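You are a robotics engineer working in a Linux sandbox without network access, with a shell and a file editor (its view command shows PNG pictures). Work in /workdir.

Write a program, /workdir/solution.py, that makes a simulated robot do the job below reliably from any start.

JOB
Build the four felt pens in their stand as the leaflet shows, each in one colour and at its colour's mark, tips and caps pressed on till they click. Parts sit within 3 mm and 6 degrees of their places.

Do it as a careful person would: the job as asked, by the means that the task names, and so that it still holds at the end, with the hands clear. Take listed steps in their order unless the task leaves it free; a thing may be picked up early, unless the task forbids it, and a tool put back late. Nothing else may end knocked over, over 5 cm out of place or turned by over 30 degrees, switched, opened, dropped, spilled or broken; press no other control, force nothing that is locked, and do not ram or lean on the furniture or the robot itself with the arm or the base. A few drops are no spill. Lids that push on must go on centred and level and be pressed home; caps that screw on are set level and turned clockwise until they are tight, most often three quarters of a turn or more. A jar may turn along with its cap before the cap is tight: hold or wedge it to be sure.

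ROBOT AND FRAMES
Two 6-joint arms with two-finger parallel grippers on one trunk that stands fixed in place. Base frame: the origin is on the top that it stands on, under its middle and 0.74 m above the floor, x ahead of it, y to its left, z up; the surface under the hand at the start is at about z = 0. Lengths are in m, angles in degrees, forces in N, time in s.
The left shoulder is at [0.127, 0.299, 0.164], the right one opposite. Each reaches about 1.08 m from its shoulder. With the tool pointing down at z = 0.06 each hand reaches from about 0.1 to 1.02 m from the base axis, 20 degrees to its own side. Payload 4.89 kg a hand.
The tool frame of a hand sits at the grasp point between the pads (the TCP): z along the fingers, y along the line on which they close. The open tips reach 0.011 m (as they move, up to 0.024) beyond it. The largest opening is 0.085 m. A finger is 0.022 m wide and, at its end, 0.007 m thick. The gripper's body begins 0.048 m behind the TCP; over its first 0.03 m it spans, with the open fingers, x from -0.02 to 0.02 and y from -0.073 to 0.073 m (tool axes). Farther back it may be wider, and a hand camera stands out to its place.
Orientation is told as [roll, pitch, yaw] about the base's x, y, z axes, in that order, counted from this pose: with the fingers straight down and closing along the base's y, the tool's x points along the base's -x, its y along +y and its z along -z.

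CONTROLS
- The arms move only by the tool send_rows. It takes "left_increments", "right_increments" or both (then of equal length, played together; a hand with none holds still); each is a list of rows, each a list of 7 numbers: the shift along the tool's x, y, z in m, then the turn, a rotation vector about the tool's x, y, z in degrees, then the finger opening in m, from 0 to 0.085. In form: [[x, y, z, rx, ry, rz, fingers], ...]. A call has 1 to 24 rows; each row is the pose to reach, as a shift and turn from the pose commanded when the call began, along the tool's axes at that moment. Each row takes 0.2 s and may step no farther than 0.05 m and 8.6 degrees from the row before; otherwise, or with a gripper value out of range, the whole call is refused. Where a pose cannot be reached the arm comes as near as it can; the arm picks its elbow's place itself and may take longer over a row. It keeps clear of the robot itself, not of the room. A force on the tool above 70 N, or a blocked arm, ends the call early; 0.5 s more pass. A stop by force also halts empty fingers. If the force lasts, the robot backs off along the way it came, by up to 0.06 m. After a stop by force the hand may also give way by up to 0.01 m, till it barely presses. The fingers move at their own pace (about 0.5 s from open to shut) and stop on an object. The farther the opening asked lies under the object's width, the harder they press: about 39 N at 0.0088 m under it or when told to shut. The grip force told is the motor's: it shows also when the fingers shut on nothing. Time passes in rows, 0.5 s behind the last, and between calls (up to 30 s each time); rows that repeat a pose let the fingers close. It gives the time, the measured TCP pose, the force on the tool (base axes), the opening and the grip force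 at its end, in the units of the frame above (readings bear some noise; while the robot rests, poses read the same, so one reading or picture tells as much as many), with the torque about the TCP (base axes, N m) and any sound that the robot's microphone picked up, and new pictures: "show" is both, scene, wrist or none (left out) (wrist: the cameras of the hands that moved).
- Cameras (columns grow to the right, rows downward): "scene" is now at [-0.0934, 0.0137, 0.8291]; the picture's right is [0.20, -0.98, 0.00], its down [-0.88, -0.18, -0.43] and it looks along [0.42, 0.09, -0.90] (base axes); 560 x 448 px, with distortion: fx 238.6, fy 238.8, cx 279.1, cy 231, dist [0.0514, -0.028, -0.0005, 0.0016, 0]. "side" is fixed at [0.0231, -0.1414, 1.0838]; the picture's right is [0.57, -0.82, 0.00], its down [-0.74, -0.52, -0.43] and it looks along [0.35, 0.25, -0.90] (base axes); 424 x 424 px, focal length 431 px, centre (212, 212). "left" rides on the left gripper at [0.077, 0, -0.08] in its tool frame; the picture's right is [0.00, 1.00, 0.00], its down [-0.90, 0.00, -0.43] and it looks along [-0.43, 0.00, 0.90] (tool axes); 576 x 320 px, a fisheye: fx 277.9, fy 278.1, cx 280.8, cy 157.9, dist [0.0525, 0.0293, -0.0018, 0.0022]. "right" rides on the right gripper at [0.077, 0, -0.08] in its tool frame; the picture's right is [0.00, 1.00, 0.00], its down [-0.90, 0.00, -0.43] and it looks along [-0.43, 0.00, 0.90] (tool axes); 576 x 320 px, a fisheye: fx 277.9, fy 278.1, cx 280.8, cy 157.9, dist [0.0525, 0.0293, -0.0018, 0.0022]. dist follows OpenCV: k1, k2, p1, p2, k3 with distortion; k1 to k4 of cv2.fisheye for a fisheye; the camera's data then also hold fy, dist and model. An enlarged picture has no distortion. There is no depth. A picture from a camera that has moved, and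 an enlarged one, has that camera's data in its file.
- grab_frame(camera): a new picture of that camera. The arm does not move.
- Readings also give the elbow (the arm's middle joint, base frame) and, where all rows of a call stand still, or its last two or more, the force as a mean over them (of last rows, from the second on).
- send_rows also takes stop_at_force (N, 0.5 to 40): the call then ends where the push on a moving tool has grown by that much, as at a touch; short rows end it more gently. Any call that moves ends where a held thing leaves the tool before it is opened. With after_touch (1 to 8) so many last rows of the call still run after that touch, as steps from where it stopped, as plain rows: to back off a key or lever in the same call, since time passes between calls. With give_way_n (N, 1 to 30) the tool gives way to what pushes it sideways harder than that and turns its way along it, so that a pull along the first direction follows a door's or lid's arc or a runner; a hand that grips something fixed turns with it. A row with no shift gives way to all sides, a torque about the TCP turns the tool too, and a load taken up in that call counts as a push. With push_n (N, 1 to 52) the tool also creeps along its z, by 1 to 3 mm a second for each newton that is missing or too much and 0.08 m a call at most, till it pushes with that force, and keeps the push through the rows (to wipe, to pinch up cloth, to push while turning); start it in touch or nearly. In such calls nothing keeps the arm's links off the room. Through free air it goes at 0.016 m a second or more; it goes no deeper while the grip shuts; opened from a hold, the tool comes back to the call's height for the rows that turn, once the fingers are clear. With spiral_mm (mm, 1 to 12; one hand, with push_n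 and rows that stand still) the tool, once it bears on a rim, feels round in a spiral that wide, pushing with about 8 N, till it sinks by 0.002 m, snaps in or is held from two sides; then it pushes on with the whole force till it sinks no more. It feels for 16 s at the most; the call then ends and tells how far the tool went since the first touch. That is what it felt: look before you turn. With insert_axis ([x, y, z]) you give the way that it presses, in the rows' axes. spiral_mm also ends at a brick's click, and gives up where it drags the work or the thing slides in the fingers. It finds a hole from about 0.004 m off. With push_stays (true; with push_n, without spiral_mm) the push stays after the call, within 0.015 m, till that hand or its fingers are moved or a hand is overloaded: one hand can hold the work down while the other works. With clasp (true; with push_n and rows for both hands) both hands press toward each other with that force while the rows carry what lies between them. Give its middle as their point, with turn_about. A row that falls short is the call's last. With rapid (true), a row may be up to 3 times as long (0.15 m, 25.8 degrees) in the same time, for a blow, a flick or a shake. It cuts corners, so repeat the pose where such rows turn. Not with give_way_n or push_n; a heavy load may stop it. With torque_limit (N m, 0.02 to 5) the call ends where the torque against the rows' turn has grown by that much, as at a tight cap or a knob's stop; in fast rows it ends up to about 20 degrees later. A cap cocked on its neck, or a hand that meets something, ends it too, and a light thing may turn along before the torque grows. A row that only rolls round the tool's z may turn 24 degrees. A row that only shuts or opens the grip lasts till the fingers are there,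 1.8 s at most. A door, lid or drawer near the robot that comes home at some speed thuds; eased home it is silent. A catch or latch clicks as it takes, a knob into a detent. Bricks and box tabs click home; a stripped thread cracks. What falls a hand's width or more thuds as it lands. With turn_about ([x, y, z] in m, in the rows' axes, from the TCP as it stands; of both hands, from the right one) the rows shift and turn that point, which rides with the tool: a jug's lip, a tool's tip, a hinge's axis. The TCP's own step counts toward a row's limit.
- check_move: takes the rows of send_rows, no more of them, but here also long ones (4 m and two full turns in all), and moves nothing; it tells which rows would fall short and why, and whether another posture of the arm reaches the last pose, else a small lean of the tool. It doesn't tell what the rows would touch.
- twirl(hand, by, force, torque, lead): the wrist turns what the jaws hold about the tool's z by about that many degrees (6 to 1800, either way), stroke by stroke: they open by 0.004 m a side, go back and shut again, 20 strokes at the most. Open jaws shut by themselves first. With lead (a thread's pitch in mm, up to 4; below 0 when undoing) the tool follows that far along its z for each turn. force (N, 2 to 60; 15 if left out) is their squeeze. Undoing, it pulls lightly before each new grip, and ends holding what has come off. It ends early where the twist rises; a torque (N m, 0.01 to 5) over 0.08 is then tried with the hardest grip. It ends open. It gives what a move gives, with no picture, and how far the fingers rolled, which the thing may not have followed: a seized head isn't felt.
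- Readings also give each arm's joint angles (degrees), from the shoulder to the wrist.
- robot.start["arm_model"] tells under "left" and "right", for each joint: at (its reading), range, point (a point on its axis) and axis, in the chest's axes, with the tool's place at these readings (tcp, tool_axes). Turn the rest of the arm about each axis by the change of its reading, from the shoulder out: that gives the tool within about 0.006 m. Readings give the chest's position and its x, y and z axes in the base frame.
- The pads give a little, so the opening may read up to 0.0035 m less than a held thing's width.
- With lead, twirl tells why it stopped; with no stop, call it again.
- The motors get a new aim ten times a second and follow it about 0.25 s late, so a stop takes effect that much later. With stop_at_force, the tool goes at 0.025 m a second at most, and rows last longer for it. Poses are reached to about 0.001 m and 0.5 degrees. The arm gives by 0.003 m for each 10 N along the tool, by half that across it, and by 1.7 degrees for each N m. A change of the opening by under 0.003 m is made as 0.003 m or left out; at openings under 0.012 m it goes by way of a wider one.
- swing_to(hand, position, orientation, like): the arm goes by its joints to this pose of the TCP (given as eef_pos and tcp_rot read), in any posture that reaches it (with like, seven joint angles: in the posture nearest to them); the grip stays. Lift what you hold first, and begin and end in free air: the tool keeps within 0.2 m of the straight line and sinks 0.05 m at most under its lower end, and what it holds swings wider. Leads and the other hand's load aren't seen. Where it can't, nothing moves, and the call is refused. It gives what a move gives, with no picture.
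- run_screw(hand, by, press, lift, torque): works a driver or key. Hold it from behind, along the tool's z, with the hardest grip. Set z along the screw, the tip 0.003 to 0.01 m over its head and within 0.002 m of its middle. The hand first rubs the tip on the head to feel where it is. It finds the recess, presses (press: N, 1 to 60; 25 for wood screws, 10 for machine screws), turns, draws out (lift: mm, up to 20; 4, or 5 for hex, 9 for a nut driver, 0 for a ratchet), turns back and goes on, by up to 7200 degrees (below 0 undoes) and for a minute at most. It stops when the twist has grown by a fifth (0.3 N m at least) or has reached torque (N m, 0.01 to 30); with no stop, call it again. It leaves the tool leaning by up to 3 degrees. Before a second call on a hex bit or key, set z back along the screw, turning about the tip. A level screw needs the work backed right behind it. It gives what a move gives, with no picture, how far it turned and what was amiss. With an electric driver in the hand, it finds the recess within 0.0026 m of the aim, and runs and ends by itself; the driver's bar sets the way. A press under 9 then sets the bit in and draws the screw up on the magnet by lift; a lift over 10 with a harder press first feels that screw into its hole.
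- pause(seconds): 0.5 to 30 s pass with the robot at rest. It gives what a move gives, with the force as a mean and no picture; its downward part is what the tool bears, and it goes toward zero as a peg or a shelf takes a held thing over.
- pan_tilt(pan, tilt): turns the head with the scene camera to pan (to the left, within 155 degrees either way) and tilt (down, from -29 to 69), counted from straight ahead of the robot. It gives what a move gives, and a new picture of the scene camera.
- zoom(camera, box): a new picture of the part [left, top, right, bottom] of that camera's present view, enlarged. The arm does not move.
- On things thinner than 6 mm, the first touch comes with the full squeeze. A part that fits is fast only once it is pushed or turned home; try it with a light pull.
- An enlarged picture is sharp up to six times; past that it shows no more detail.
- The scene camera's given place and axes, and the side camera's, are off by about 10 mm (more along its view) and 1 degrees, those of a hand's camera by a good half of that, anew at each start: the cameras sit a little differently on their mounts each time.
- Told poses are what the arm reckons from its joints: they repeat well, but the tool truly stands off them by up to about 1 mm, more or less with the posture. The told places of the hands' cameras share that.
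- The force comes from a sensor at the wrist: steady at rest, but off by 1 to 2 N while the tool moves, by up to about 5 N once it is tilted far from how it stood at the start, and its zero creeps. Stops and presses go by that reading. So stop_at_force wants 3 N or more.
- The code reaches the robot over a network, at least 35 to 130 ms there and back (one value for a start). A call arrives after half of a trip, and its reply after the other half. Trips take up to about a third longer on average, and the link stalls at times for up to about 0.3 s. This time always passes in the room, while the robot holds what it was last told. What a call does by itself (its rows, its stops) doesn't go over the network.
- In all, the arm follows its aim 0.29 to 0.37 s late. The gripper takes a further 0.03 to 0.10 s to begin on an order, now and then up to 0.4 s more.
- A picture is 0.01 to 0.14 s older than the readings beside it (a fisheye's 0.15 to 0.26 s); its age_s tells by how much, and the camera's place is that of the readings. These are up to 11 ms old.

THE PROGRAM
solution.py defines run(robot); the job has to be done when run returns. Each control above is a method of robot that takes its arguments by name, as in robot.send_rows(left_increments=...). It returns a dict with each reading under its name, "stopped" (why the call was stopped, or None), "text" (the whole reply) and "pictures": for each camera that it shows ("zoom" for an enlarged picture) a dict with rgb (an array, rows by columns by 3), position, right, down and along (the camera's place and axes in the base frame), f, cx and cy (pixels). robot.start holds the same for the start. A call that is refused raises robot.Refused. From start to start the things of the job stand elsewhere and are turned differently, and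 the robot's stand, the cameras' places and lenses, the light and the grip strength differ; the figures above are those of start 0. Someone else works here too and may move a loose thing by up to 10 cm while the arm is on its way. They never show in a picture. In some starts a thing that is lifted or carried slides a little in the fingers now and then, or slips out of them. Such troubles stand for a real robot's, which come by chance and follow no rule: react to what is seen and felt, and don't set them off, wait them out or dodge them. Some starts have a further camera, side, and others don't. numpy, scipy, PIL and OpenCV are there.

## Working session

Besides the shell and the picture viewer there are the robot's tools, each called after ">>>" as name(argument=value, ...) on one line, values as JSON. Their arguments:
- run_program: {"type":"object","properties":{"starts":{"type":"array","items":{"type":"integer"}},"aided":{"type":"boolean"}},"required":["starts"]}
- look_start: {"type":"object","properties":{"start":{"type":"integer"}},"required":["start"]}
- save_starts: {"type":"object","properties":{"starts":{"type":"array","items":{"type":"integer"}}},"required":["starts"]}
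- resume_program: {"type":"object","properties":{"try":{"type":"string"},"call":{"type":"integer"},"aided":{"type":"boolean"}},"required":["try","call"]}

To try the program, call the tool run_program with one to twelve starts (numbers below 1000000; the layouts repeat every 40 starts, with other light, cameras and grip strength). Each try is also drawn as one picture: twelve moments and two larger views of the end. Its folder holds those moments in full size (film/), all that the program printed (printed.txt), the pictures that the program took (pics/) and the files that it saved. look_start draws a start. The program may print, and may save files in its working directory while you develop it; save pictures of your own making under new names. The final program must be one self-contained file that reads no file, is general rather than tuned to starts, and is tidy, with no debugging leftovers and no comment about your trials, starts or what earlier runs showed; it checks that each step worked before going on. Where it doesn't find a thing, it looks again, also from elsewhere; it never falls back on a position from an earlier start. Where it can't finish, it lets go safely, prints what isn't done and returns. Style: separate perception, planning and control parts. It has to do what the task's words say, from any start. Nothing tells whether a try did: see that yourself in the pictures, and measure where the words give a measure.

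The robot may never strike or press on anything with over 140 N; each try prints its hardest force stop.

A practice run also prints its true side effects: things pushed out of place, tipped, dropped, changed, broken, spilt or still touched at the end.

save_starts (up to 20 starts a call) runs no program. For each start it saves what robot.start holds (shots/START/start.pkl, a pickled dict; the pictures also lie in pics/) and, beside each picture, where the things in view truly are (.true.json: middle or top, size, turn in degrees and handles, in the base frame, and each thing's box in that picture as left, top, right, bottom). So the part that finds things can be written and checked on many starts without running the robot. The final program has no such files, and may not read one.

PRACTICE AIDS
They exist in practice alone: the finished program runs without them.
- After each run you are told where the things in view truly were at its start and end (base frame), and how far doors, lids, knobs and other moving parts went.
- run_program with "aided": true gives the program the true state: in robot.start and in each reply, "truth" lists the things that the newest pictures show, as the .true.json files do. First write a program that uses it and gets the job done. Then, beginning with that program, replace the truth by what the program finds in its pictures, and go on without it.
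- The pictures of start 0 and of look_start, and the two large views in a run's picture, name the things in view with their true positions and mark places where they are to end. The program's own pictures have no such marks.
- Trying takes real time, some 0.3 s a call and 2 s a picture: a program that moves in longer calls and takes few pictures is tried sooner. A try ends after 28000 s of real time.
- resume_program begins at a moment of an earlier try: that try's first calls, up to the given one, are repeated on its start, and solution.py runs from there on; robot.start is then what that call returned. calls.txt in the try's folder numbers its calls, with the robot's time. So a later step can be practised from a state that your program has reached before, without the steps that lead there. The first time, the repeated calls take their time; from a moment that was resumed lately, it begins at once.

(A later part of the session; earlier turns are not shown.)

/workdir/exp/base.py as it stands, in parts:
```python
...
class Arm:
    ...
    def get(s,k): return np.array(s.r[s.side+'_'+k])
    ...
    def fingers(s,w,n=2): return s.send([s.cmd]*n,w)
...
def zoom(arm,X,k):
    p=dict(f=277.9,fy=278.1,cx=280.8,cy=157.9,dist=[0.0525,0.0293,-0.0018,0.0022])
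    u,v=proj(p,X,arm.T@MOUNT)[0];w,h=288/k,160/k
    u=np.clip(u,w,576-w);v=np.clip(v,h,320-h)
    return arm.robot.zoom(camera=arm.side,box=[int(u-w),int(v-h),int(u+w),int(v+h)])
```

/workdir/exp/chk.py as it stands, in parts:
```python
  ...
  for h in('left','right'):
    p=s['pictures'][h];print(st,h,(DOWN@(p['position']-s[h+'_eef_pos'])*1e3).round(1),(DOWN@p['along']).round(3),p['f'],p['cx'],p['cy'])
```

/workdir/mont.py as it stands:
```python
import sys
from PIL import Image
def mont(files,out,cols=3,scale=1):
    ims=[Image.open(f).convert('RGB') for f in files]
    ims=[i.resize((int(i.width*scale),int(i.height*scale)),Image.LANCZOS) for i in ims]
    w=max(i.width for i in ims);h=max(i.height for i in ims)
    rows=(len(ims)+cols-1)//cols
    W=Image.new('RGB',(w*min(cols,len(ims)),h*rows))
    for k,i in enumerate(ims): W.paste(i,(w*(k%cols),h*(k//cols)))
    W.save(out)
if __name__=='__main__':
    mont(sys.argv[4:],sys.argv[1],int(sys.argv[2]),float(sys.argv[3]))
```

View /tmp/a.png

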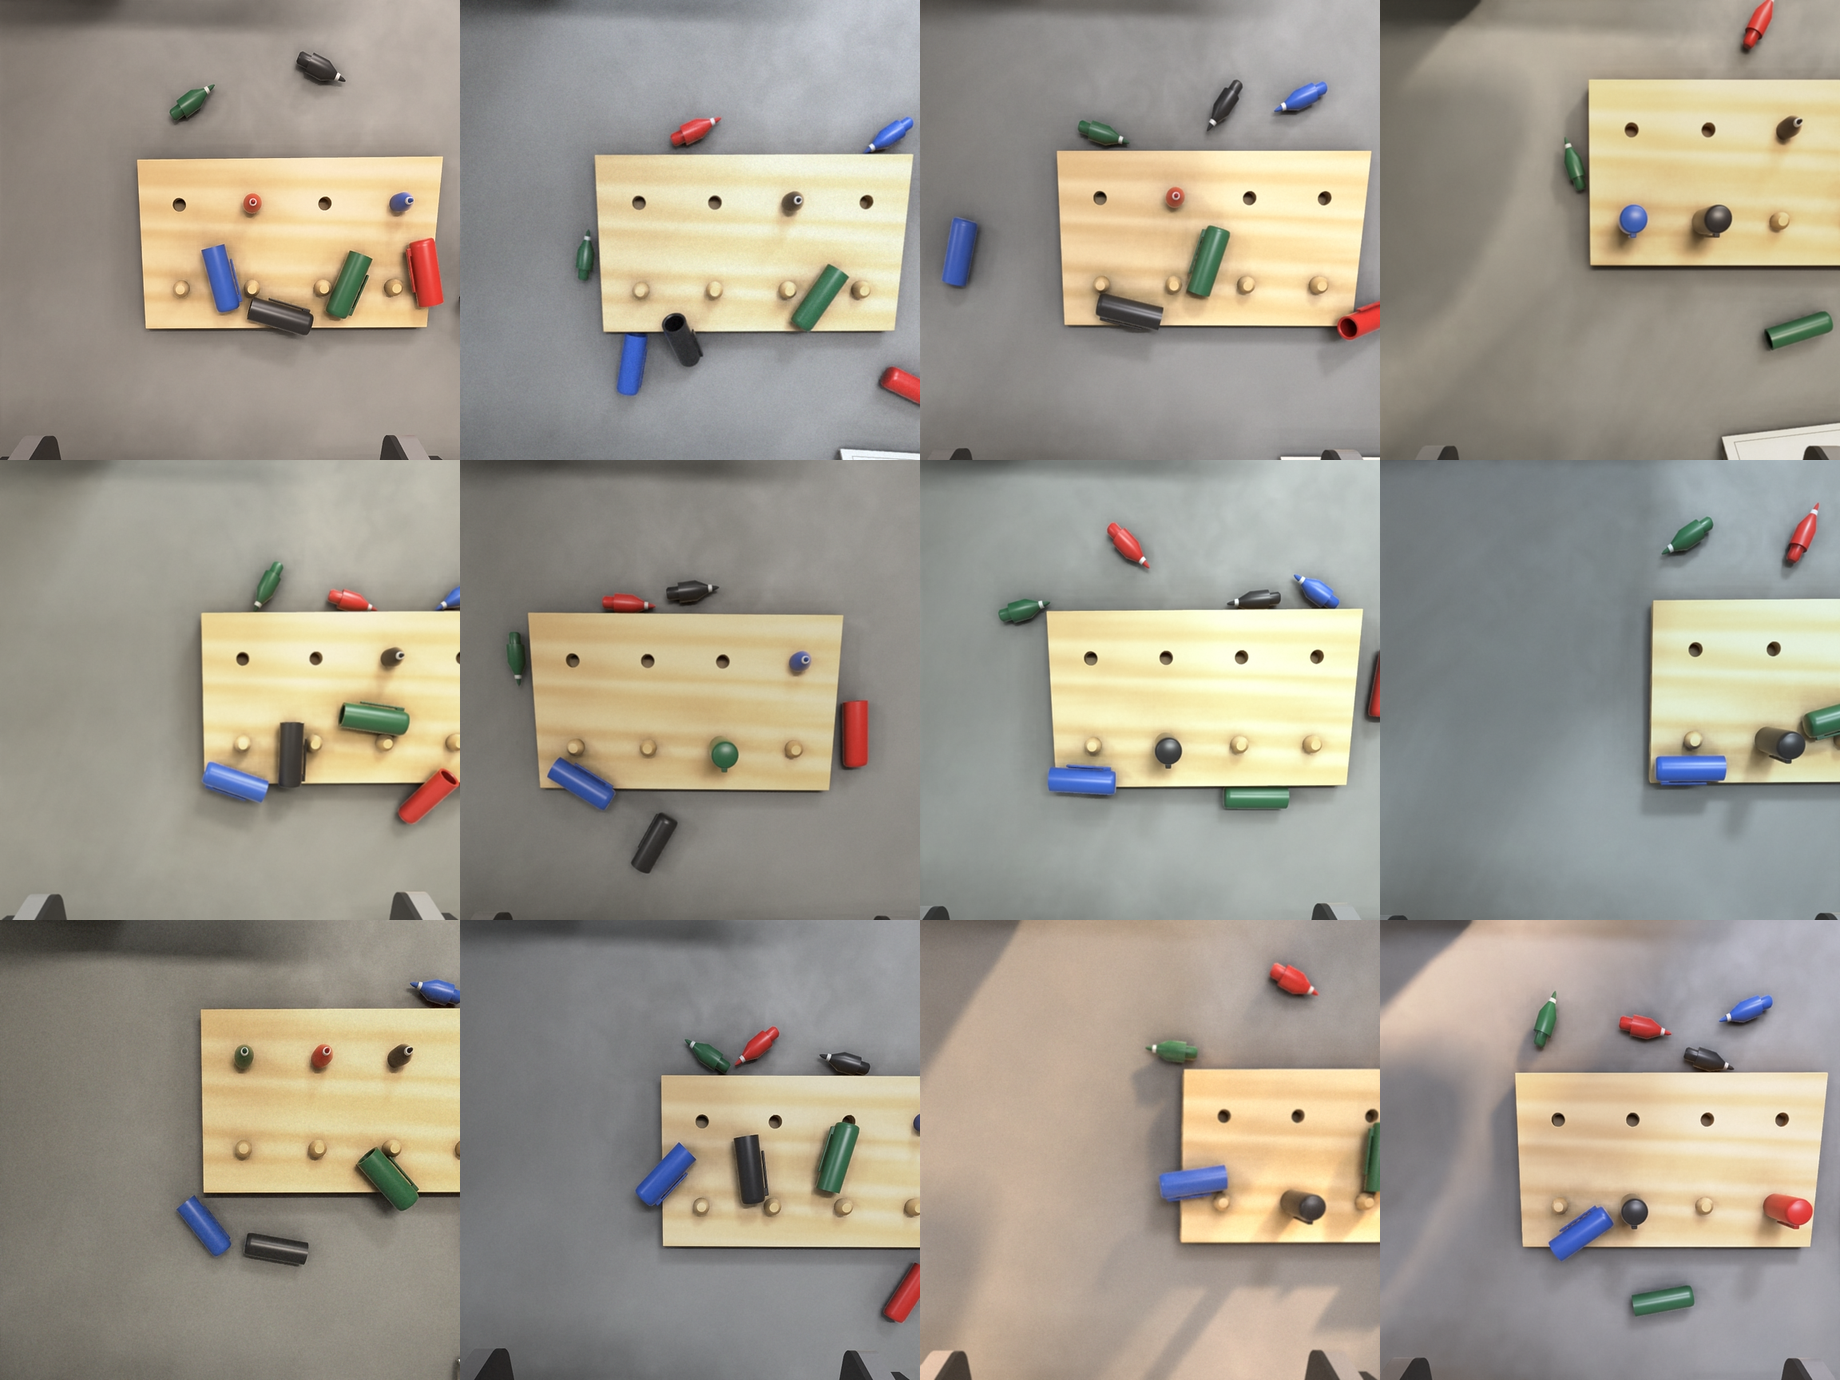

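```bash
cd /workdir
cat > src/10_geometry.py <<'EOF'
"""Builds four felt pens in their stand: all barrels, then ink cores, tips and caps.

The file has five parts: geometry, the model of the kit and the robot, perception, planning
and control; the job at the end ties them together. Lengths are in m, angles in radians.
"""
import itertools
from dataclasses import dataclass, replace
from functools import cached_property, lru_cache

import cv2
import numpy as np
from scipy.optimize import least_squares, linear_sum_assignment
from scipy.spatial.transform import Rotation

# ======================================================================================
# Geometry
# ======================================================================================

MM = 0.001
DEG = np.pi / 180
UP = np.array([0.0, 0.0, 1.0])


def norm(vectors):
    return np.linalg.norm(vectors, axis=-1)


def unit(vectors):
    vectors = np.asarray(vectors, float)
    return vectors / (norm(vectors)[..., None] + 1e-12)


def heading(angle):
    """The level direction at this angle from x."""
    return np.stack([np.cos(angle), np.sin(angle), np.zeros_like(angle)], axis=-1)


def bearing(vector):
    return np.arctan2(vector[1], vector[0])


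def wrap(angle):
    return (angle + np.pi) % (2 * np.pi) - np.pi


def angle_between(a, b):
    return np.arctan2(norm(np.cross(a, b)), np.dot(a, b))


def ramp(values, zero, one):
    return np.clip((values - zero) / (one - zero), 0, 1)


def turn(rotation_vector):
    return cv2.Rodrigues(np.asarray(rotation_vector, float))[0]


def turn_vector(rotation):
    return Rotation.from_matrix(rotation).as_rotvec()


def swing(a, b):
    """The least rotation that takes direction a to direction b."""
    axis = np.cross(a, b)
    if norm(axis) < 1e-9:
        axis = np.cross(a, np.eye(3)[np.argmin(np.abs(a))])
    return turn(unit(axis) * angle_between(a, b))


def pose(rotation, position):
    frame = np.eye(4)
    frame[:3, :3], frame[:3, 3] = rotation, position
    return frame


def inverse(frame):
    return pose(frame[:3, :3].T, -frame[:3, 3] @ frame[:3, :3])


def apply(frame, points):
    return np.asarray(points) @ frame[:3, :3].T + frame[:3, 3]


def local(frame, points):
    return (np.asarray(points) - frame[:3, 3]) @ frame[:3, :3]


def shifted(frame, shift):
    return pose(frame[:3, :3], frame[:3, 3] + shift)


def turned(frame, rotation, pivot):
    return pose(rotation @ frame[:3, :3], pivot + rotation @ (frame[:3, 3] - pivot))


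class Box:
    """A solid between two corners given in a frame."""

    def __init__(self, frame, corner, opposite):
        self.frame = frame
        self.low, self.high = np.minimum(corner, opposite), np.maximum(corner, opposite)
        self.centre = apply(frame, (self.low + self.high) / 2)
        self.extent = norm(self.high - self.low) / 2

    def distance(self, points):
        inner = local(self.frame, points)
        excess = np.maximum(self.low - inner, inner - self.high)
        return norm(np.maximum(excess, 0)) + np.minimum(excess.max(-1), 0)

    def hides(self, eye, points):
        start = local(self.frame, eye)
        way = local(self.frame, points) - start + 1e-12
        crossings = np.array([(self.low - start) / way, (self.high - start) / way])
        enter, leave = crossings.min(0).max(-1), crossings.max(0).min(-1)
        return (enter < leave) & (leave > 0) & (enter < 0.998)

    def skin(self, spacing):
        """Points that cover the surface."""
        ticks = [np.linspace(a, b, int(np.ceil((b - a) / spacing)) + 1)
                 for a, b in zip(self.low, self.high)]
        grid = np.stack(np.meshgrid(*ticks), -1).reshape(-1, 3)
        return apply(self.frame, grid[((grid == self.low) | (grid == self.high)).any(1)])


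class Rod:
    """A solid cylinder between two points."""

    def __init__(self, start, end, radius):
        start, end = np.asarray(start, float), np.asarray(end, float)
        self.centre, self.axis = (start + end) / 2, unit(end - start)
        self.half, self.radius = norm(end - start) / 2, radius
        self.extent = np.hypot(self.half, radius)

    def distance(self, points):
        offsets = points - self.centre
        along = offsets @ self.axis
        beside = norm(offsets - along[..., None] * self.axis) - self.radius
        beyond = np.abs(along) - self.half
        outside = np.hypot(np.maximum(beside, 0), np.maximum(beyond, 0))
        return outside + np.minimum(np.maximum(beside, beyond), 0)

    def hides(self, eye, points):
        nearest = norm(self.centre - eye) + np.linspace(-self.extent, self.extent, 15)
        depths = np.minimum(nearest, norm(points - eye)[:, None] - MM)
        probes = eye + unit(points - eye)[:, None] * depths[..., None]
        return self.distance(probes).min(1) < -0.3 * MM

    def spine(self, spacing):
        """Points along the axis: balls of the rod's radius about them stand for the rod."""
        reach = max(self.half - self.radius / 2, 0)
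        steps = np.linspace(-reach, reach, int(2 * reach / spacing) + 2)
        return self.centre + steps[:, None] * self.axis


EOF
cat > src/20_kit.py <<'EOF'
# ======================================================================================
# Model of the kit
# ======================================================================================

COLOURS = ("red", "green", "blue", "black")
OUTLINE_STEP = 1.2 * MM


class Shape:
    """A round part, measured in mm from its foot, the end that points down in the pen.

    profile: (height, radius) of its corners; waist: the stretch that fingers can hold;
    bands: white stretches; mouth: (height, radius) of its bore; rack: where its foot and the
    holder's top are when it stands in its holder.
    """

    def __init__(self, name, profile, waist, bands=(), mouth=None, rack=(0, 0)):
        self.name = name
        self.heights, self.radii = np.array([(0, 0), *profile, (profile[-1][0], 0)]).T * MM
        self.length, self.radius = self.heights[-1], self.radii.max()
        self.waist, self.rack = np.array(waist) * MM, np.array(rack) * MM
        self.bands = np.reshape(bands, (-1, 2)) * MM
        self.mouth = None if mouth is None else np.array(mouth) * MM

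    def radius_at(self, heights):
        return np.interp(heights, self.heights[1:-1], self.radii[1:-1], left=0, right=0)

    def outline(self, eye):
        """Points and tangents of the edges seen from an eye, all in the part's own frame."""
        far, toward = np.hypot(eye[0], eye[1]) + 1e-9, bearing(eye)
        rises, swells = np.diff(self.heights), np.diff(self.radii)
        points, tangents = [], []

        def faces(k, angles):
            return (rises[k] * (far * np.cos(angles) - self.radii[k])
                    > swells[k] * (eye[2] - self.heights[k]))

        def add_ring(height, radius, seen):
            angles = np.linspace(-np.pi, np.pi, int(6.3 * radius / OUTLINE_STEP) + 6, False)
            angles = angles[seen(angles)] + toward
            points.append(radius * heading(angles) + height * UP)
            tangents.append(heading(angles + np.pi / 2))

        for k, (rise, swell) in enumerate(zip(rises, swells)):
            height, radius = self.heights[k], self.radii[k]
            if k > 0:
                add_ring(height, radius, lambda a: faces(k - 1, a) != faces(k, a))
            cosine = (radius + swell * (eye[2] - height) / max(rise, 1e-9)) / far
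            if abs(cosine) < 1:
                count = int(np.hypot(rise, swell) / OUTLINE_STEP) + 1
                shares = (np.arange(count)[:, None] + 0.5) / count
                for out in heading(toward + np.arccos(cosine) * np.array([-1, 1])):
                    flank = swell * out + rise * UP
                    points.append(radius * out + height * UP + shares * flank)
                    tangents.append(np.tile(unit(flank), (count, 1)))
        for height in self.bands.ravel():
            radius = self.radius_at(height)
            add_ring(height, radius, lambda a: far * np.cos(a) - radius > 0.2 * norm(eye))
        if self.mouth is not None and (eye[2] > self.mouth[0]) == (self.mouth[0] > 0):
            if abs(eye[2] - self.mouth[0]) > 0.25 * far:
                add_ring(*self.mouth, np.isfinite)
        points, tangents = np.vstack(points), np.vstack(tangents)
        probes = points + np.geomspace(0.5, 80, 14)[:, None, None] * MM * unit(eye - points)
        covered = (norm(probes[..., :2]) < self.radius_at(probes[..., 2]) - 0.05 * MM).any(0)
        return points[~covered], tangents[~covered]


BARREL_BODY = [(0, 6.5), (2, 8.3), (76, 8.3), (76, 6.8)]
BARREL_NECK = [(87, 6.8), (88, 6.0)]
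TIP_HEAD = [(9, 6.7), (22, 6.7), (31, 2.6), (33.5, 2.4), (33.5, 1.6), (36, 1.5), (39, 0.5)]

BARREL = Shape("barrel", BARREL_BODY + BARREL_NECK, (2, 76), [(65.5, 68.5)], (88, 5), (4, 22))
CORE = Shape("ink core", [(0, 3), (2, 4.25), (67, 4.25), (69, 3)], (2, 67), [(28, 41)],
             rack=(4, 22))
TIP = Shape("tip", [(0, 2.8), (1.7, 4.25), (9, 4.25)] + TIP_HEAD, (9, 22), [(31, 33.5)],
            rack=(7, 16))
CAP = Shape("cap", [(0, 9.5), (45, 9.5), (48, 8.8), (50, 7)], (0, 46), mouth=(0, 7.5),
            rack=(16, 16))
TIPPED = Shape("barrel with tip", BARREL_BODY + BARREL_NECK + [(79 + h, r) for h, r in TIP_HEAD],
               (2, 76), [(65.5, 68.5), (110, 112.5)])

STEPS = (BARREL, CORE, TIP, CAP)
SEAT = {BARREL: 0.0, CORE: 8.5 * MM, TIP: 79 * MM, CAP: 76 * MM}  # foot over the pen's foot


@dataclass(frozen=True, eq=False)
class Part:
    """A round part; its frame has the origin at the foot and z along the axis."""

    shape: Shape
    colour: str
    frame: np.ndarray

    def __str__(self):
        return f"{self.colour} {self.shape.name}"

    @property
    def axis(self):
        return self.frame[:3, 2]

    @property
    def middle(self):
        return self.at(self.shape.length / 2)

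    @property
    def top(self):
        return self.at(self.shape.length)

    def at(self, height):
        return self.frame[:3, 3] + height * self.axis

    def outline(self, eye):
        return self.shape.outline(eye)

    @cached_property
    def solids(self):
        """The part as a few cylinders."""
        shape = self.shape
        cuts = [0, shape.length]
        if shape is TIP:
            cuts = [0, *shape.waist, shape.waist[1] + 5 * MM, shape.bands[0, 0], shape.length]
        return [Rod(self.at(a), self.at(b), shape.radius_at(a + 0.2 * (b - a)))
                for a, b in zip(cuts, cuts[1:])]


@dataclass(frozen=True, eq=False)
class Block:
    """A wooden block; its frame has the origin under its middle and x along its length."""

    frame: np.ndarray
    size = np.zeros(3)

    @property
    def middle(self):
        return apply(self.frame, self.size[2] * UP)

    @cached_property
    def solids(self):
        return [Box(self.frame, self.size * [-0.5, -0.5, 0], self.size * [0.5, 0.5, 1])]

    @classmethod
    def row(cls, pitch, y):
        """Four evenly spaced spots on the top, in the block's own frame."""
        return np.array([[(k - 1.5) * pitch, y, cls.size[2]] for k in range(4)])

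    @staticmethod
    def rectangle(middle, size, counts, share):
        """Points and tangents on this share of each side of a rectangle."""
        points, tangents = [], []
        for along, sign in itertools.product((0, 1), (-1, 1)):
            offsets = np.zeros((counts[along], 3))
            offsets[:, along] = np.linspace(-share, share, counts[along]) * size[along] / 2
            offsets[:, 1 - along] = sign * size[1 - along] / 2
            points.append(middle + offsets)
            tangents.append(np.tile(np.eye(3)[along], (counts[along], 1)))
        return np.vstack(points), np.vstack(tangents)

    def outline(self, eye):
        return self.rectangle(self.size[2] * UP, self.size, (40, 24), 0.95)

    @classmethod
    def pattern(cls, x, y):
        """Seen from above: 1 where there is bare wood, -1 where there must be none."""
        outside = np.maximum(np.abs(x) - cls.size[0] / 2, np.abs(y) - cls.size[1] / 2)
        return np.where(outside < 0, 1.0, -1.0 * (outside < 12 * MM))


class Rack(Block):
    """Holds the barrels and ink cores."""

    size = np.array([228, 124, 22]) * MM


class Board(Block):
    """Has a row of holes for the tips and a row of pegs for the caps."""

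    size = np.array([228, 130, 16]) * MM

    @property
    def holes(self):
        return apply(self.frame, self.row(56 * MM, -32.5 * MM))

    @property
    def pegs(self):
        return apply(self.frame, self.row(56 * MM, 32.5 * MM))

    @cached_property
    def solids(self):
        slab = Box(self.frame, self.size * [-0.5, -0.5, 0], self.size * [0.5, 0.5, 1])
        return [slab] + [Rod(peg, peg + 13 * MM * UP, 6.5 * MM) for peg in self.pegs]


class Stand(Block):
    """Has a row of holes, each with a coloured mark on its -y side."""

    size = np.array([212, 76, 30]) * MM
    pitch, hole_y, hole_radius, hole_depth = 52 * MM, 9 * MM, 9 * MM, 26 * MM
    mark_y, mark_size = -23 * MM, np.array([34, 14.4]) * MM

    @property
    def holes(self):
        return apply(self.frame, self.row(self.pitch, self.hole_y))

    @property
    def marks(self):
        return apply(self.frame, self.row(self.pitch, self.mark_y))

    def outline(self, eye):
        angles = np.linspace(0, 2 * np.pi, 20, endpoint=False)
        edges = [(hole + self.hole_radius * heading(angles), heading(angles + np.pi / 2))
                 for hole in self.row(self.pitch, self.hole_y)]
        edges += [self.rectangle(mark, self.mark_size, (10, 6), 0.55)
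                  for mark in self.row(self.pitch, self.mark_y)]
        edges.append(self.rectangle(self.size[2] * UP, self.size, (24, 10), 0.95))
        return tuple(np.vstack(half) for half in zip(*edges))

    @classmethod
    def pattern(cls, x, y):
        beside = np.abs(np.abs(np.abs(x) - cls.pitch) - cls.pitch / 2)
        mark = (beside < cls.mark_size[0] / 2) & (np.abs(y - cls.mark_y) < cls.mark_size[1] / 2)
        hole = np.hypot(beside, y - cls.hole_y) < cls.hole_radius
        return np.where(mark | hole, -3.0, super().pattern(x, y))


@dataclass(frozen=True, eq=False)
class Leaflet:
    """The propped-up sheet; its frame has the origin mid its lower edge and x to its back."""

    frame: np.ndarray
    width, slant, lean = 0.42, 0.33, 36 * DEG

    @cached_property
    def solids(self):
        sheet = self.frame @ pose(turn([0, self.lean, 0]), np.zeros(3))
        return [Box(sheet, [-0.005, -self.width / 2 - 0.02, 0],
                    [0.2, self.width / 2 + 0.02, self.slant])]

    @classmethod
    def pattern(cls, x, y):
        """Seen from above: 1 on the white lower margin, -1 on the table around it."""
        outside = np.maximum(-x, np.abs(y) - cls.width / 2)
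        return np.where(outside < 0, 1.0, -1.0 * (outside < 14 * MM)) * (x < 14 * MM)


EOF
cat > src/30_perception.py <<'EOF'
# ======================================================================================
# Perception
# ======================================================================================

TABLE_AREA = np.array([[-0.1, -0.75], [0.72, 0.85]])  # corners of the area that is mapped
MAP_CELL = 2 * MM


class HandCamera:
    """A wrist camera: its fisheye lens, and how it really sits on its mount."""

    def __init__(self, picture):
        self.focal = np.array([picture["f"], picture.get("fy", picture["f"])])
        self.centre = np.array([picture["cx"], picture["cy"]])
        self.distortion = np.array(picture.get("dist", np.zeros(4)))[:4]
        self.size = np.array(picture["rgb"].shape[1::-1])
        self.correction = np.eye(4)
        self.balance = np.ones(3, np.float32)

    def box_around(self, points):
        """The box to enlarge so as to show these points, given in the camera's axes."""
        off_axis = np.arctan2(norm(points[:, :2]), points[:, 2])[:, None]
        bent = off_axis * (1 + off_axis ** [2, 4, 6, 8] @ self.distortion[:, None])
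        pixels = self.centre + self.focal * bent * unit(points[:, :2])
        middle = np.clip((pixels.min(0) + pixels.max(0)) / 2, 20, self.size - 20)
        half = np.clip(np.ptp(pixels, axis=0).max() / 2, 45, 150)
        half = np.minimum(half, np.minimum(middle, self.size - middle))
        return [int(round(value)) for value in (*(middle - half), *(middle + half))]

    def set_balance(self, views):
        """Takes the colour cast from pictures that show mostly the grey table."""
        pixels = np.vstack([view.raw[::6, ::6].reshape(-1, 3) for view in views]) + 1.0
        dull = pixels[np.ptp(pixels, axis=1) < 0.3 * pixels.max(1)]
        if len(dull) > 0.1 * len(pixels):
            cast = np.median(dull / dull.mean(1, keepdims=True), axis=0)
            self.balance = (1 / cast).astype(np.float32)


class View:
    """An enlarged picture of a hand camera; `fingers` are the solids that block its sight."""

    def __init__(self, picture, camera, fingers=()):
        self.picture, self.camera, self.fingers = picture, camera, list(fingers)
        self.raw = np.asarray(picture["rgb"], np.float32)
        self.rgb = cv2.GaussianBlur(self.raw * camera.balance, (0, 0), 0.7)
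        axes = np.array([picture["right"], picture["down"], picture["along"]]).T
        self.told = pose(Rotation.from_matrix(axes).as_matrix(), picture["position"])
        self.frame = self.told @ camera.correction
        self.eye = self.frame[:3, 3]
        self.focal, self.centre = picture["f"], np.array([picture["cx"], picture["cy"]]) - 0.5
        self.size = np.array(self.raw.shape[1::-1])

    def renewed(self):
        """The same picture under the camera's present calibration."""
        return View(self.picture, self.camera, self.fingers)

    def project(self, points, frame=None):
        inner = local(self.frame if frame is None else frame, points)
        return self.centre + self.focal * inner[..., :2] / np.maximum(inner[..., 2:], MM)

    def rays(self, pixels):
        inner = np.c_[(pixels - self.centre) / self.focal, np.ones(len(pixels))]
        return inner @ self.frame[:3, :3].T

    def pixel_size(self, point):
        return max(local(self.frame, point)[2], 0.02) / self.focal

    def frames(self, points, border=3):
        pixels = self.project(points)
        return ((pixels >= border) & (pixels < self.size - 1 - border)).all(-1)

    def sees(self, points, screens=()):
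        seen = self.frames(points)
        for solid in (*self.fingers, *screens):
            seen &= ~solid.hides(self.eye, points)
        return seen

    def sample(self, image, points):
        """The image's values where a two-dimensional array of points appears."""
        pixels = self.project(points).astype(np.float32)
        return cv2.remap(image, pixels, None, cv2.INTER_LINEAR, borderMode=cv2.BORDER_REPLICATE)

    @cached_property
    def likeness(self):
        """For each material, how much each pixel looks like it, from 0 to 1."""
        hue, saturation, value = cv2.split(cv2.cvtColor(self.rgb, cv2.COLOR_RGB2HSV))

        def tinted(middle, spread, dullest):
            off = np.abs((hue - middle + 180) % 360 - 180)
            return (ramp(off, spread + 6, spread) * ramp(saturation, dullest, dullest + 0.15)
                    * ramp(value, 15, 30))

        maps = {"red": tinted(355, 14, 0.3), "green": tinted(130, 45, 0.18),
                "blue": tinted(226, 18, 0.28)}
        window = int(self.focal * 0.035 / max(self.eye[2], 0.1)) | 1
        ground = cv2.morphologyEx(cv2.blur(value, (5, 5)), cv2.MORPH_CLOSE,
                                  np.ones((window, window), np.uint8))
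        maps["black"] = ramp(value / (ground + 1), 0.8, 0.6) * ramp(sum(maps.values()), 1, 0)
        yellow = self.rgb[..., :2].mean(2) - self.rgb[..., 2]
        maps["wood"] = ramp(yellow, 18, 40) * tinted(44, 24, 0.05)
        maps["paper"] = self.rgb.min(2) / 255
        return maps


def find_edges(view, points, tangents, reach):
    """Looks across an outline for the picture's edges.

    Returns for each point the direction across, how far that way the edge lies and whether
    there is one.
    """
    across = unit(np.cross(points - view.eye, tangents))
    step = max(view.pixel_size(points.mean(0)) / 2, reach / 30)
    count = int(reach / step) + 4
    offsets = np.arange(-count, count + 1) * step
    lines = points[:, None] + offsets[:, None] * across[:, None]
    colours = sum(view.sample(view.rgb, lines + k * step * tangents[:, None]) for k in (-3, 0, 3))
    shades = np.sqrt(colours / 3 + 10)
    contrast, offsets = norm(shades[:, 4:] - shades[:, :-4]), offsets[3:-3]
    before, here, after = contrast[:, :-2], contrast[:, 1:-1], contrast[:, 2:]
    peaks = (here >= before) & (here > after) & (here > 0.3)
    best = np.argmax(peaks * np.sqrt(here) * np.exp(-0.7 * (offsets / reach) ** 2), axis=1)
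    pick = np.arange(len(points)), best
    slope = norm(colours[:, 4:] - colours[:, :-4])
    before, here, after = slope[:, :-2][pick], slope[:, 1:-1][pick], slope[:, 2:][pick]
    between = np.clip(0.5 * (after - before) / np.maximum(2 * here - before - after, 1e-3), -1, 1)
    return across, offsets[best] + between * step, peaks[pick]


def measure_outline(thing, views, reach, screens):
    """Rows of (point, direction across, miss, found, pixel size) over all views."""
    rows = [np.zeros((0, 9))]
    for view in views:
        points, tangents = thing.outline(local(thing.frame, view.eye))
        points, tangents = apply(thing.frame, points), tangents @ thing.frame[:3, :3].T
        seen = view.sees(points, screens)
        if seen.sum() >= 10:
            points, pixel = points[seen], view.pixel_size(points[seen].mean(0))
            edges = find_edges(view, points, tangents[seen], max(reach, 2 * pixel))
            rows.append(np.column_stack([points, *edges, np.full(len(points), pixel)]))
    return np.vstack(rows)


def fit_outline(thing, views, slack, reach=2 * MM, screens=(), about=None):
    """Moves a thing till its outline lies on the edges in the views.

    slack tells how far it may be off: three shifts in mm and three turns in degrees, along
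    the axes of the frame `about` (else the base's axes at the thing's middle). Returns the
    moved thing and the share of its visible outline that the pictures bear out.
    """
    about = pose(np.eye(3), thing.middle) if about is None else about
    axes, pivot, start = about[:3, :3], about[:3, 3], thing.frame
    stiffness = np.diag((np.array(slack) * np.repeat([MM, DEG], 3)) ** -2.0)
    change = np.zeros(6)
    for span in (reach, *np.geomspace(reach, 0.5 * MM, 4), 0.5 * MM):
        rows = measure_outline(thing, views, span, screens)
        if len(rows) < 20:
            return thing, 0.0
        points, across, (miss, found, pixel) = rows[:, :3], rows[:, 3:6], rows[:, 6:].T
        levers = points - pivot - axes @ change[:3]
        slopes = np.c_[across @ axes, np.cross(levers, across) @ axes]
        step = np.zeros(6)
        for share in (1, 0.5, 0.3, 0.2, 0.2):
            left = (miss - slopes @ step) / np.maximum(share * span, 0.6 * pixel)
            weighted = slopes.T * found / (1 + left ** 2) ** 2 / (1.5 * pixel) ** 2
            step = np.linalg.solve(weighted @ slopes + stiffness,
                                   weighted @ miss - stiffness @ change)
        change += step
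        moved = shifted(turned(start, turn(axes @ change[3:]), pivot), axes @ change[:3])
        thing = replace(thing, frame=moved)
    close = np.abs(miss - slopes @ step) < np.maximum(0.25 * MM, 0.9 * pixel)
    return thing, float(np.mean(found * close))


def top_map(views, material, height):
    """What the views show of a material on a level plane, on a grid over the table."""
    ticks = [np.arange(low, high, MAP_CELL) for low, high in TABLE_AREA.T]
    x, y = np.meshgrid(*ticks, indexing="ij")
    points = np.stack([x, y, np.full_like(x, height)], -1)
    seen = [view.frames(points) for view in views]
    total = sum(mask * view.sample(view.likeness[material], points)
                for mask, view in zip(seen, views))
    count = sum(seen)
    return (total / np.maximum(count, 1)).astype(np.float32), count > 0, points


def match_pattern(image, pattern, yaws, radius):
    """The best place and yaw of a pattern on a top map, as (frame, contrast)."""
    ticks = np.arange(-int(radius / MAP_CELL), int(radius / MAP_CELL) + 1) * MAP_CELL
    x, y = np.meshgrid(ticks, ticks, indexing="ij")
    best, frame = -np.inf, None
    for yaw in yaws:
        weights = pattern(x * np.cos(yaw) + y * np.sin(yaw), y * np.cos(yaw) - x * np.sin(yaw))
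        plus, minus = np.maximum(weights, 0), np.maximum(-weights, 0)
        kernel = (plus / plus.sum() - minus / minus.sum()).astype(np.float32)
        scores = cv2.filter2D(image, -1, kernel, borderType=cv2.BORDER_REPLICATE)
        cell = np.unravel_index(scores.argmax(), scores.shape)
        if scores[cell] > best:
            place = TABLE_AREA[0] + MAP_CELL * np.array(cell)
            best, frame = scores[cell], pose(turn(yaw * UP), [*place, 0])
    return frame, float(best)


def find_block(kind, views, known=()):
    """Searches the views for a wooden block other than the known ones."""
    wood, _, points = top_map(views, "wood", kind.size[2])
    for block in known:
        wood[block.solids[0].distance(points) < 4 * MM] = 0
    yaws = np.arange(0, 360 if kind is Stand else 180, 4) * DEG
    frame, contrast = match_pattern(wood, kind.pattern, yaws, 0.15)
    if contrast < 0.45:
        return None
    block, support = fit_outline(kind(frame), views, (8, 8, 4, 0.3, 0.3, 4), 5 * MM)
    return block if support > 0.4 else None


def find_leaflet(views):
    """Finds the sheet by its lower edge; it stands beyond the work, facing the robot."""
    paper, seen, points = top_map(views, "paper", 0.0)
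    table = np.median(paper[seen])
    white = ramp(paper, 1.1 * table, 1.3 * table) * (1 - top_map(views, "wood", 0.0)[0])
    white = np.where(seen & (points[..., 0] > 0.33), white, 0).astype(np.float32)
    frame, contrast = match_pattern(white, Leaflet.pattern, np.arange(-40, 41, 2) * DEG, 0.23)
    return Leaflet(frame) if contrast > 0.3 else None


def read_marks(stand, views):
    """The number of the hole at each colour's mark."""
    spots = stand.marks[:, None] + np.linspace(-10, 10, 5)[:, None] * MM * stand.frame[:3, 0]
    votes = [sum((view.sample(view.likeness[colour], spots) * view.frames(spots)).mean(1)
                 for view in views) for colour in COLOURS]
    return dict(zip(COLOURS, linear_sum_assignment(np.array(votes), maximize=True)[1]))


def face_board(board, views, parts):
    """Turns the board end for end if what seemed to be its holes are its pegs."""
    def evidence(option):
        wood = [np.where(view.frames(option.holes), view.sample(
            view.likeness["wood"] * (1 - view.likeness["black"]), option.holes[None])[0], 0)
            for view in views]
        standing = sum(norm(spots - part.at(0)).min() < 12 * MM for part in parts
                       for shape, spots in ((CAP, option.pegs), (TIP, option.holes))
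                       if part.shape is shape and part.axis[2] > 0.9)
        return standing - np.sum(wood)

    return max(board, Board(turned(board.frame, turn(np.pi * UP), board.middle)), key=evidence)


def calibrate(camera, views):
    """Finds how a camera sits on its hand from views of the stand taken from several sides.

    Returns the stand, or None if the views do not agree on one place for it.
    """
    sightings = [(view, find_block(Stand, [view])) for view in views]
    sightings = [(view, stand) for view, stand in sightings if stand]
    if len(sightings) < max(3, len(views) - 1):
        return None
    spots = np.vstack([Stand.row(Stand.pitch, y) for y in (Stand.hole_y, Stand.mark_y)])
    first = sightings[0][1].frame

    def unpack(values):
        return (pose(turn(values[3:6]), values[:3]),
                first @ pose(turn(values[9:]), values[6:9]))

    def misses(values):
        correction, frame = unpack(values)
        pixels = [view.project(apply(frame, spots), view.told @ correction)
                  - view.project(apply(stand.frame, spots)) for view, stand in sightings]
        level = frame[2, :2] / (0.1 * DEG)
        return np.r_[np.ravel(pixels), values[:3] / 0.02, values[3:6] / (2 * DEG), level]

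    solution = least_squares(misses, np.zeros(12), x_scale=MM)
    if np.sqrt(np.mean(solution.fun ** 2)) > 1.2:
        return None
    camera.correction, frame = unpack(solution.x)
    return Stand(frame)


def colour_match(shape, colour, middles, axes, views, floors=-1.0):
    """For many poses of a part: how well its silhouette is filled by its colour and set off.

    What lies below `floors` counts as hidden in a holder.
    """
    heights = np.linspace(0.06, 0.92, 11) * shape.length
    heights = heights[[not any(a - MM < h < b + MM for a, b in shape.bands) for h in heights]]
    radii = shape.radius_at(heights)[:, None]
    spine = middles[:, None] + (heights - shape.length / 2)[:, None] * axes[:, None]
    shown = (spine[..., 2] > np.reshape(floors, (-1, 1))).astype(float)
    total, weight = np.zeros(len(middles)), np.zeros(len(middles))
    for view in views:
        inside = view.sees(middles) & view.frames(spine[:, [0, -1]]).all(1)
        if not inside.any():
            continue
        image, line, counted = view.likeness[colour], spine[inside], shown[inside]
        sight, axis = unit(middles[inside] - view.eye), axes[inside]
        side = unit(np.cross(sight, axis))
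        filled = sum(view.sample(image, line + k * radii * side[:, None]) for k in (-0.6, 0, 0.6))
        spilt = sum(view.sample(image, line + k * (radii + 2.5 * MM) * side[:, None])
                    for k in (-1, 1))
        steep = np.abs((sight * axis).sum(1))[:, None]
        ends = [middles[inside] + k * axis * shape.length / 2
                + k * np.cross(side, sight) * (shape.radius * steep + 2.5 * MM) for k in (-1, 1)]
        beyond = view.sample(image, np.stack(ends, 1)).mean(1)
        area = counted * radii.T
        score = ((filled / 3 * area).sum(1) / area.sum(1)
                 - 0.8 * (spilt / 2 * counted).sum(1) / counted.sum(1) - 0.3 * beyond)
        total[inside] += score
        weight[inside] += 1
    return total / (weight + 0.1)


def resting_poses(shape):
    """The ways a part can rest, as rows of (height of its middle, axis, holder's top)."""
    level = heading(np.arange(0, 360, 15) * DEG)
    rows = [(top + shape.radius, *axis, -1) for top in (0, 0.016, 0.026) for axis in level]
    rows += [(0.02, *(axis * np.cos(pitch) + UP * np.sin(pitch)), -1)
             for pitch in (-30 * DEG, 30 * DEG) for axis in level]
    rows.append((shape.rack[0] + shape.length / 2, *UP, shape.rack[1]))
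    rows += [(shape.length / 2, *(sign * UP), -1) for sign in (1, -1)]
    return np.array(rows)


def blob_pixels(view, shape, colour, screens):
    """Pixels spread over the patches of a colour that are about as thick as the part."""
    pixel = view.pixel_size(view.eye * [1, 1, 0])
    mask = cv2.morphologyEx((view.likeness[colour] > 0.5).astype(np.uint8), cv2.MORPH_CLOSE,
                            np.ones((3, 3), np.uint8))
    depth = cv2.distanceTransform(mask, cv2.DIST_L2, 3) * pixel
    stride = max(int(2.2 * MM / pixel), 1)
    thickest = cv2.dilate(depth, np.ones((4 * stride + 1,) * 2, np.uint8))
    ridge = ((depth > 0.4 * shape.radius) & (depth > thickest - 2.2 * MM)
             & (thickest < 1.5 * shape.radius + 3 * MM))
    pixels = np.argwhere(ridge[::stride, ::stride])[:, ::-1] * stride
    rays = view.rays(pixels)
    return pixels[view.sees(view.eye - rays * (view.eye[2] - shape.radius) / rays[:, 2:], screens)]


def rough_poses(shape, colour, views, others, count):
    """The best few distinct poses of a part by its colour alone."""
    rests = resting_poses(shape)
    lead = 0.25 * shape.length * (rests[:, 3] > 0.9 if shape is not CORE else 1)
    lead = np.reshape(lead, (-1, 1)) * rests[:, 1:4] * (shape is not TIP)
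    found = [np.zeros((0, 7))]
    for view in views:
        rays = view.rays(blob_pixels(view, shape, colour, others))
        for batch in np.array_split(rays, len(rays) // 200 + 1) if len(rays) else ():
            depths = (rests[:, 0] + lead[:, 2] - view.eye[2]) / batch[:, 2:]
            middles = (view.eye + depths[..., None] * batch[:, None] - lead).reshape(-1, 3)
            tried = np.tile(rests, (len(batch), 1))
            scores = colour_match(shape, colour, middles, tried[:, 1:4], views, tried[:, 4])
            found.append(np.c_[scores, middles, tried[:, 1:4]][scores > 0.25])
    found, parts = np.vstack(found), []
    while len(found) and len(parts) < count:
        middle, axis = found[found[:, 0].argmax(), 1:].reshape(2, 3)
        parts.append(Part(shape, colour, pose(swing(UP, axis), middle - axis * shape.length / 2)))
        found = found[(norm(found[:, 1:4] - middle) > 12 * MM) | (found[:, 4:] @ axis < 0.8)]
    return parts


def refine_part(part, views, holders, slack=(4, 4, 4, 12, 12, 12)):
    """Fits a part to the views; returns it and a measure of trust from 0 to 1."""
    part, support = fit_outline(part, views, slack, 2 * MM, holders)
    floor = part.shape.rack[1] if part.axis[2] > 0.9 else -1.0
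    match = colour_match(part.shape, part.colour, part.middle[None], part.axis[None], views, floor)
    return part, float(np.sqrt(support * max(match[0], 0)))


def find_part(shape, colour, views, holders, others):
    """Searches the views for a loose part; returns it (or None) and the trust in it.

    holders are solids that may hide some of it; others are solids that only look like it.
    """
    best = None, 0.0
    for guess in rough_poses(shape, colour, views, others, 8):
        upright = abs(guess.axis[2]) > 0.9
        slack = (4, 4, 2, 2, 2, 1) if upright else (4, 4, 4, 12, 12, 12)
        part, trust = refine_part(guess, views, holders, slack)
        sunk = part.middle[2] < shape.radius - 3 * MM or any(
            solid.distance(part.middle) < shape.radius - 3 * MM for solid in (*holders, *others))
        if trust > best[1] and not sunk:
            best = part, trust
    return best


EOF
cat > dev.py <<'EOF'
import glob,json,pickle,sys,time,types
import numpy as np,cv2
S=types.ModuleType('S');sys.modules['S']=S
for f in sorted(glob.glob('/workdir/src/*.py')): exec(compile(open(f).read(),f,'exec'),S.__dict__)
globals().update({k:v for k,v in S.__dict__.items() if not k.startswith('__')})
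np.set_printoptions(precision=1,suppress=True,linewidth=170)
def pic(f):
    p=json.load(open(f.replace('.png','.json')));p['rgb']=cv2.imread(f)[:,:,::-1].copy();return p
def zooms(run): return sorted(glob.glob(f'/workdir/runs/{run}/pics/*zoom.png'),key=lambda f:int(f.split('/')[-1].split('_')[0]))
def truth(st):
    seen={}
    for f in glob.glob(f'/workdir/shots/{st%40}/pics/*.true.json'):
        for t in json.load(open(f))['things']: seen[(t['name'],tuple(t['centre']))]=t
    return list(seen.values())
def draw(view,things,out=None,scale=1,screens=()):
    im=cv2.resize(np.clip(view.raw[...,::-1],0,255).astype(np.uint8),None,fx=scale,fy=scale,interpolation=cv2.INTER_CUBIC)
    for t in things:
        if t is None: continue
        p,_=t.outline(local(t.frame,view.eye));p=apply(t.frame,p);p=p[view.sees(p,screens)]
        for u in (view.project(p)+.5)*scale-.5: cv2.circle(im,(int(round(u[0])),int(round(u[1]))),0,(255,0,255),-1)
    if out: cv2.imwrite(out,im)
    return im
EOF
cat > exp/t1.py <<'EOF'
import sys;sys.path.insert(0,'/workdir')
from dev import *
from mont import mont
for st in map(int,sys.argv[1:]):
    run=f'009_start{st}';Z=[pic(f) for f in zooms(run)];T=truth(st);t0=time.time()
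    out=f'{st}:'
    for side,sv,cv_ in (('left',(2,3),range(4,8)),('right',(9,10),range(11,15))):
        cam=HandCamera(pic(f'runs/{run}/pics/000_{side}.png'))
        cam.set_balance([View(Z[i],cam) for i in sv])
        stand=calibrate(cam,[View(Z[i],cam) for i in cv_])
        if stand is None: print(st,side,'NO CAL',[find_block(Stand,[View(Z[i],cam)]) is not None for i in cv_]);continue
        pickle.dump((cam.correction,cam.balance,stand.frame),open(f'/tmp/cal_{st}_{side}.pkl','wb'))
        ts=[t for t in T if 'stand' in t['name']][0]
        views=[View(Z[i],cam) for i in sv]
        blk=find_block(Rack if side=='left' else Board,views,[stand])
        print(st,side,cam.correction[:3,3]*1e3,'stand',(stand.middle-ts['centre']-.015*UP)*1e3,list(map(int,read_marks(stand,[View(Z[cv_[0]],cam)]).values())),'blk',blk and blk.frame[:3,3]*1e3,blk and round(fit_outline(blk,views,[1]*6)[1],2),round(fit_outline(stand,[View(Z[cv_[0]],cam)],[1]*6)[1],2),round(time.time()-t0))
EOF
python3 exp/t1.py 1 2 4 5 6 7 10 11 12 14 15 17
```

```text
1 left [ 3.   2.1 15.3] stand [-1.4  0.2 -0.5] [1, 0, 3, 2] blk [306.8 267.9  15.1] 0.81 0.84 7
1 right [ 3.6  1.  -8.1] stand [-0.4  1.2 -0.1] [1, 0, 3, 2] blk [ 314.3 -253.6   -0.6] 0.76 0.84 14
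2 left [-4.   1.1 -4.3] stand [-0.3 -1.4  0.1] [1, 0, 3, 2] blk [309.  385.8  10.6] 0.58 0.83 7
2 right [-0.   1.6 15.6] stand [ 0.3 -1.2 -0.3] [1, 0, 3, 2] blk [ 314.5 -156.    -0.5] 0.82 0.83 14
4 left [-0.3  5.3 -8.7] stand [ 1.  -0.9 -0.1] [1, 0, 3, 2] blk [255.9 332.9  12.5] 0.44 0.87 5
4 right [ 1.  -4.3 -1.8] stand [ 0.9 -0.8  0. ] [1, 0, 3, 2] blk [ 265.8 -205.9   -0.6] 0.85 0.87 9
5 left [ 0.4  2.6 -8.1] stand [-0.6 -1.1 -0.4] [1, 0, 3, 2] blk [306.6 319.   13.1] 0.49 0.83 5
5 right [ 4.1  3.9 -4.7] stand [ 0.8 -0.6 -0.2] [1, 0, 3, 2] blk [ 315.6 -204.2    4.3] 0.67 0.88 9
6 left [ 0.5 -0.7 14.6] stand [-1.7 -0.  -0.1] [1, 0, 3, 2] blk [312.3 380.2  13.2] 0.57 0.82 6
6 right [ 2.6  3.8 -3.1] stand [-1.3 -0.  -0.3] [1, 0, 3, 2] blk [ 313.8 -156.8   -0.8] 0.74 0.83 11
7 left [-5.5  3.  -8.7] stand [-1.1 -0.2  0.2] [1, 0, 3, 2] blk [301.5 290.1  12.9] 0.49 0.83 5
7 right [1.9 1.9 1.3] stand [-0.9 -0.7  0.3] [1, 0, 3, 2] blk [ 315.4 -254.4   -0.4] 0.88 0.82 10
10 left [ 5.4  3.4 13.1] stand [-0.8  0.1  0.6] [1, 0, 3, 2] blk [295.4 267.6   0.6] 0.55 0.82 5
10 right [-0.9 -4.8  6.9] stand [-1.9  0.7 -0.5] [1, 0, 3, 2] blk [ 314.8 -256.3    0.7] 0.62 0.82 10
11 left [ 0.9 -2.   8.7] stand [-0.8 -2.5 -0.4] [1, 0, 3, 2] blk [311.9 270.5  10. ] 0.6 0.83 5
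11 right [ 1.3 -1.9  0.4] stand [-0.5 -1.8 -0.3] [1, 0, 3, 2] blk [ 314.4 -254.1   -0.5] 0.61 0.82 9
12 left [-1.7  2.2 -7.4] stand [-0.8 -0.2 -0.3] [1, 0, 3, 2] blk [253.7 323.7  10.4] 0.64 0.81 4
12 right [-6.  -0.3 -1. ] stand [-0.7  0.2  0. ] [1, 0, 3, 2] blk [ 264.9 -206.7    0.3] 0.9 0.82 9
14 left [ 4.3  2.  -6.7] stand [ 0.2 -0.1 -0.2] [1, 0, 3, 2] blk [300.4 344.1  15.4] 0.77 0.87 4
14 right [ 1.2 -1.1 -6.8] stand [ 0.6 -0.4  0.1] [1, 0, 3, 2] blk [ 315.1 -204.7    3. ] 0.5 0.85 9
15 left [ 3.3 -3.1  6.6] stand [ 1.4 -0.8 -0.5] [1, 0, 3, 2] blk [301.3 243.5  12. ] 0.57 0.84 4
15 right [-1.3 -1.   2.8] stand [ 1.1 -1.4  0.3] [1, 0, 3, 2] blk [ 315.4 -304.4    0.6] 0.61 0.84 9
17 left [ 3.6  1.4 12.9] stand [-0.4  2.4 -0.1] [1, 0, 3, 2] blk None None 0.82 4
17 right [3.5 1.1 4.4] stand [-0.6  1.8  0.4] [1, 0, 3, 2] blk [ 315.4 -254.3    3.4] 0.55 0.82 9
```

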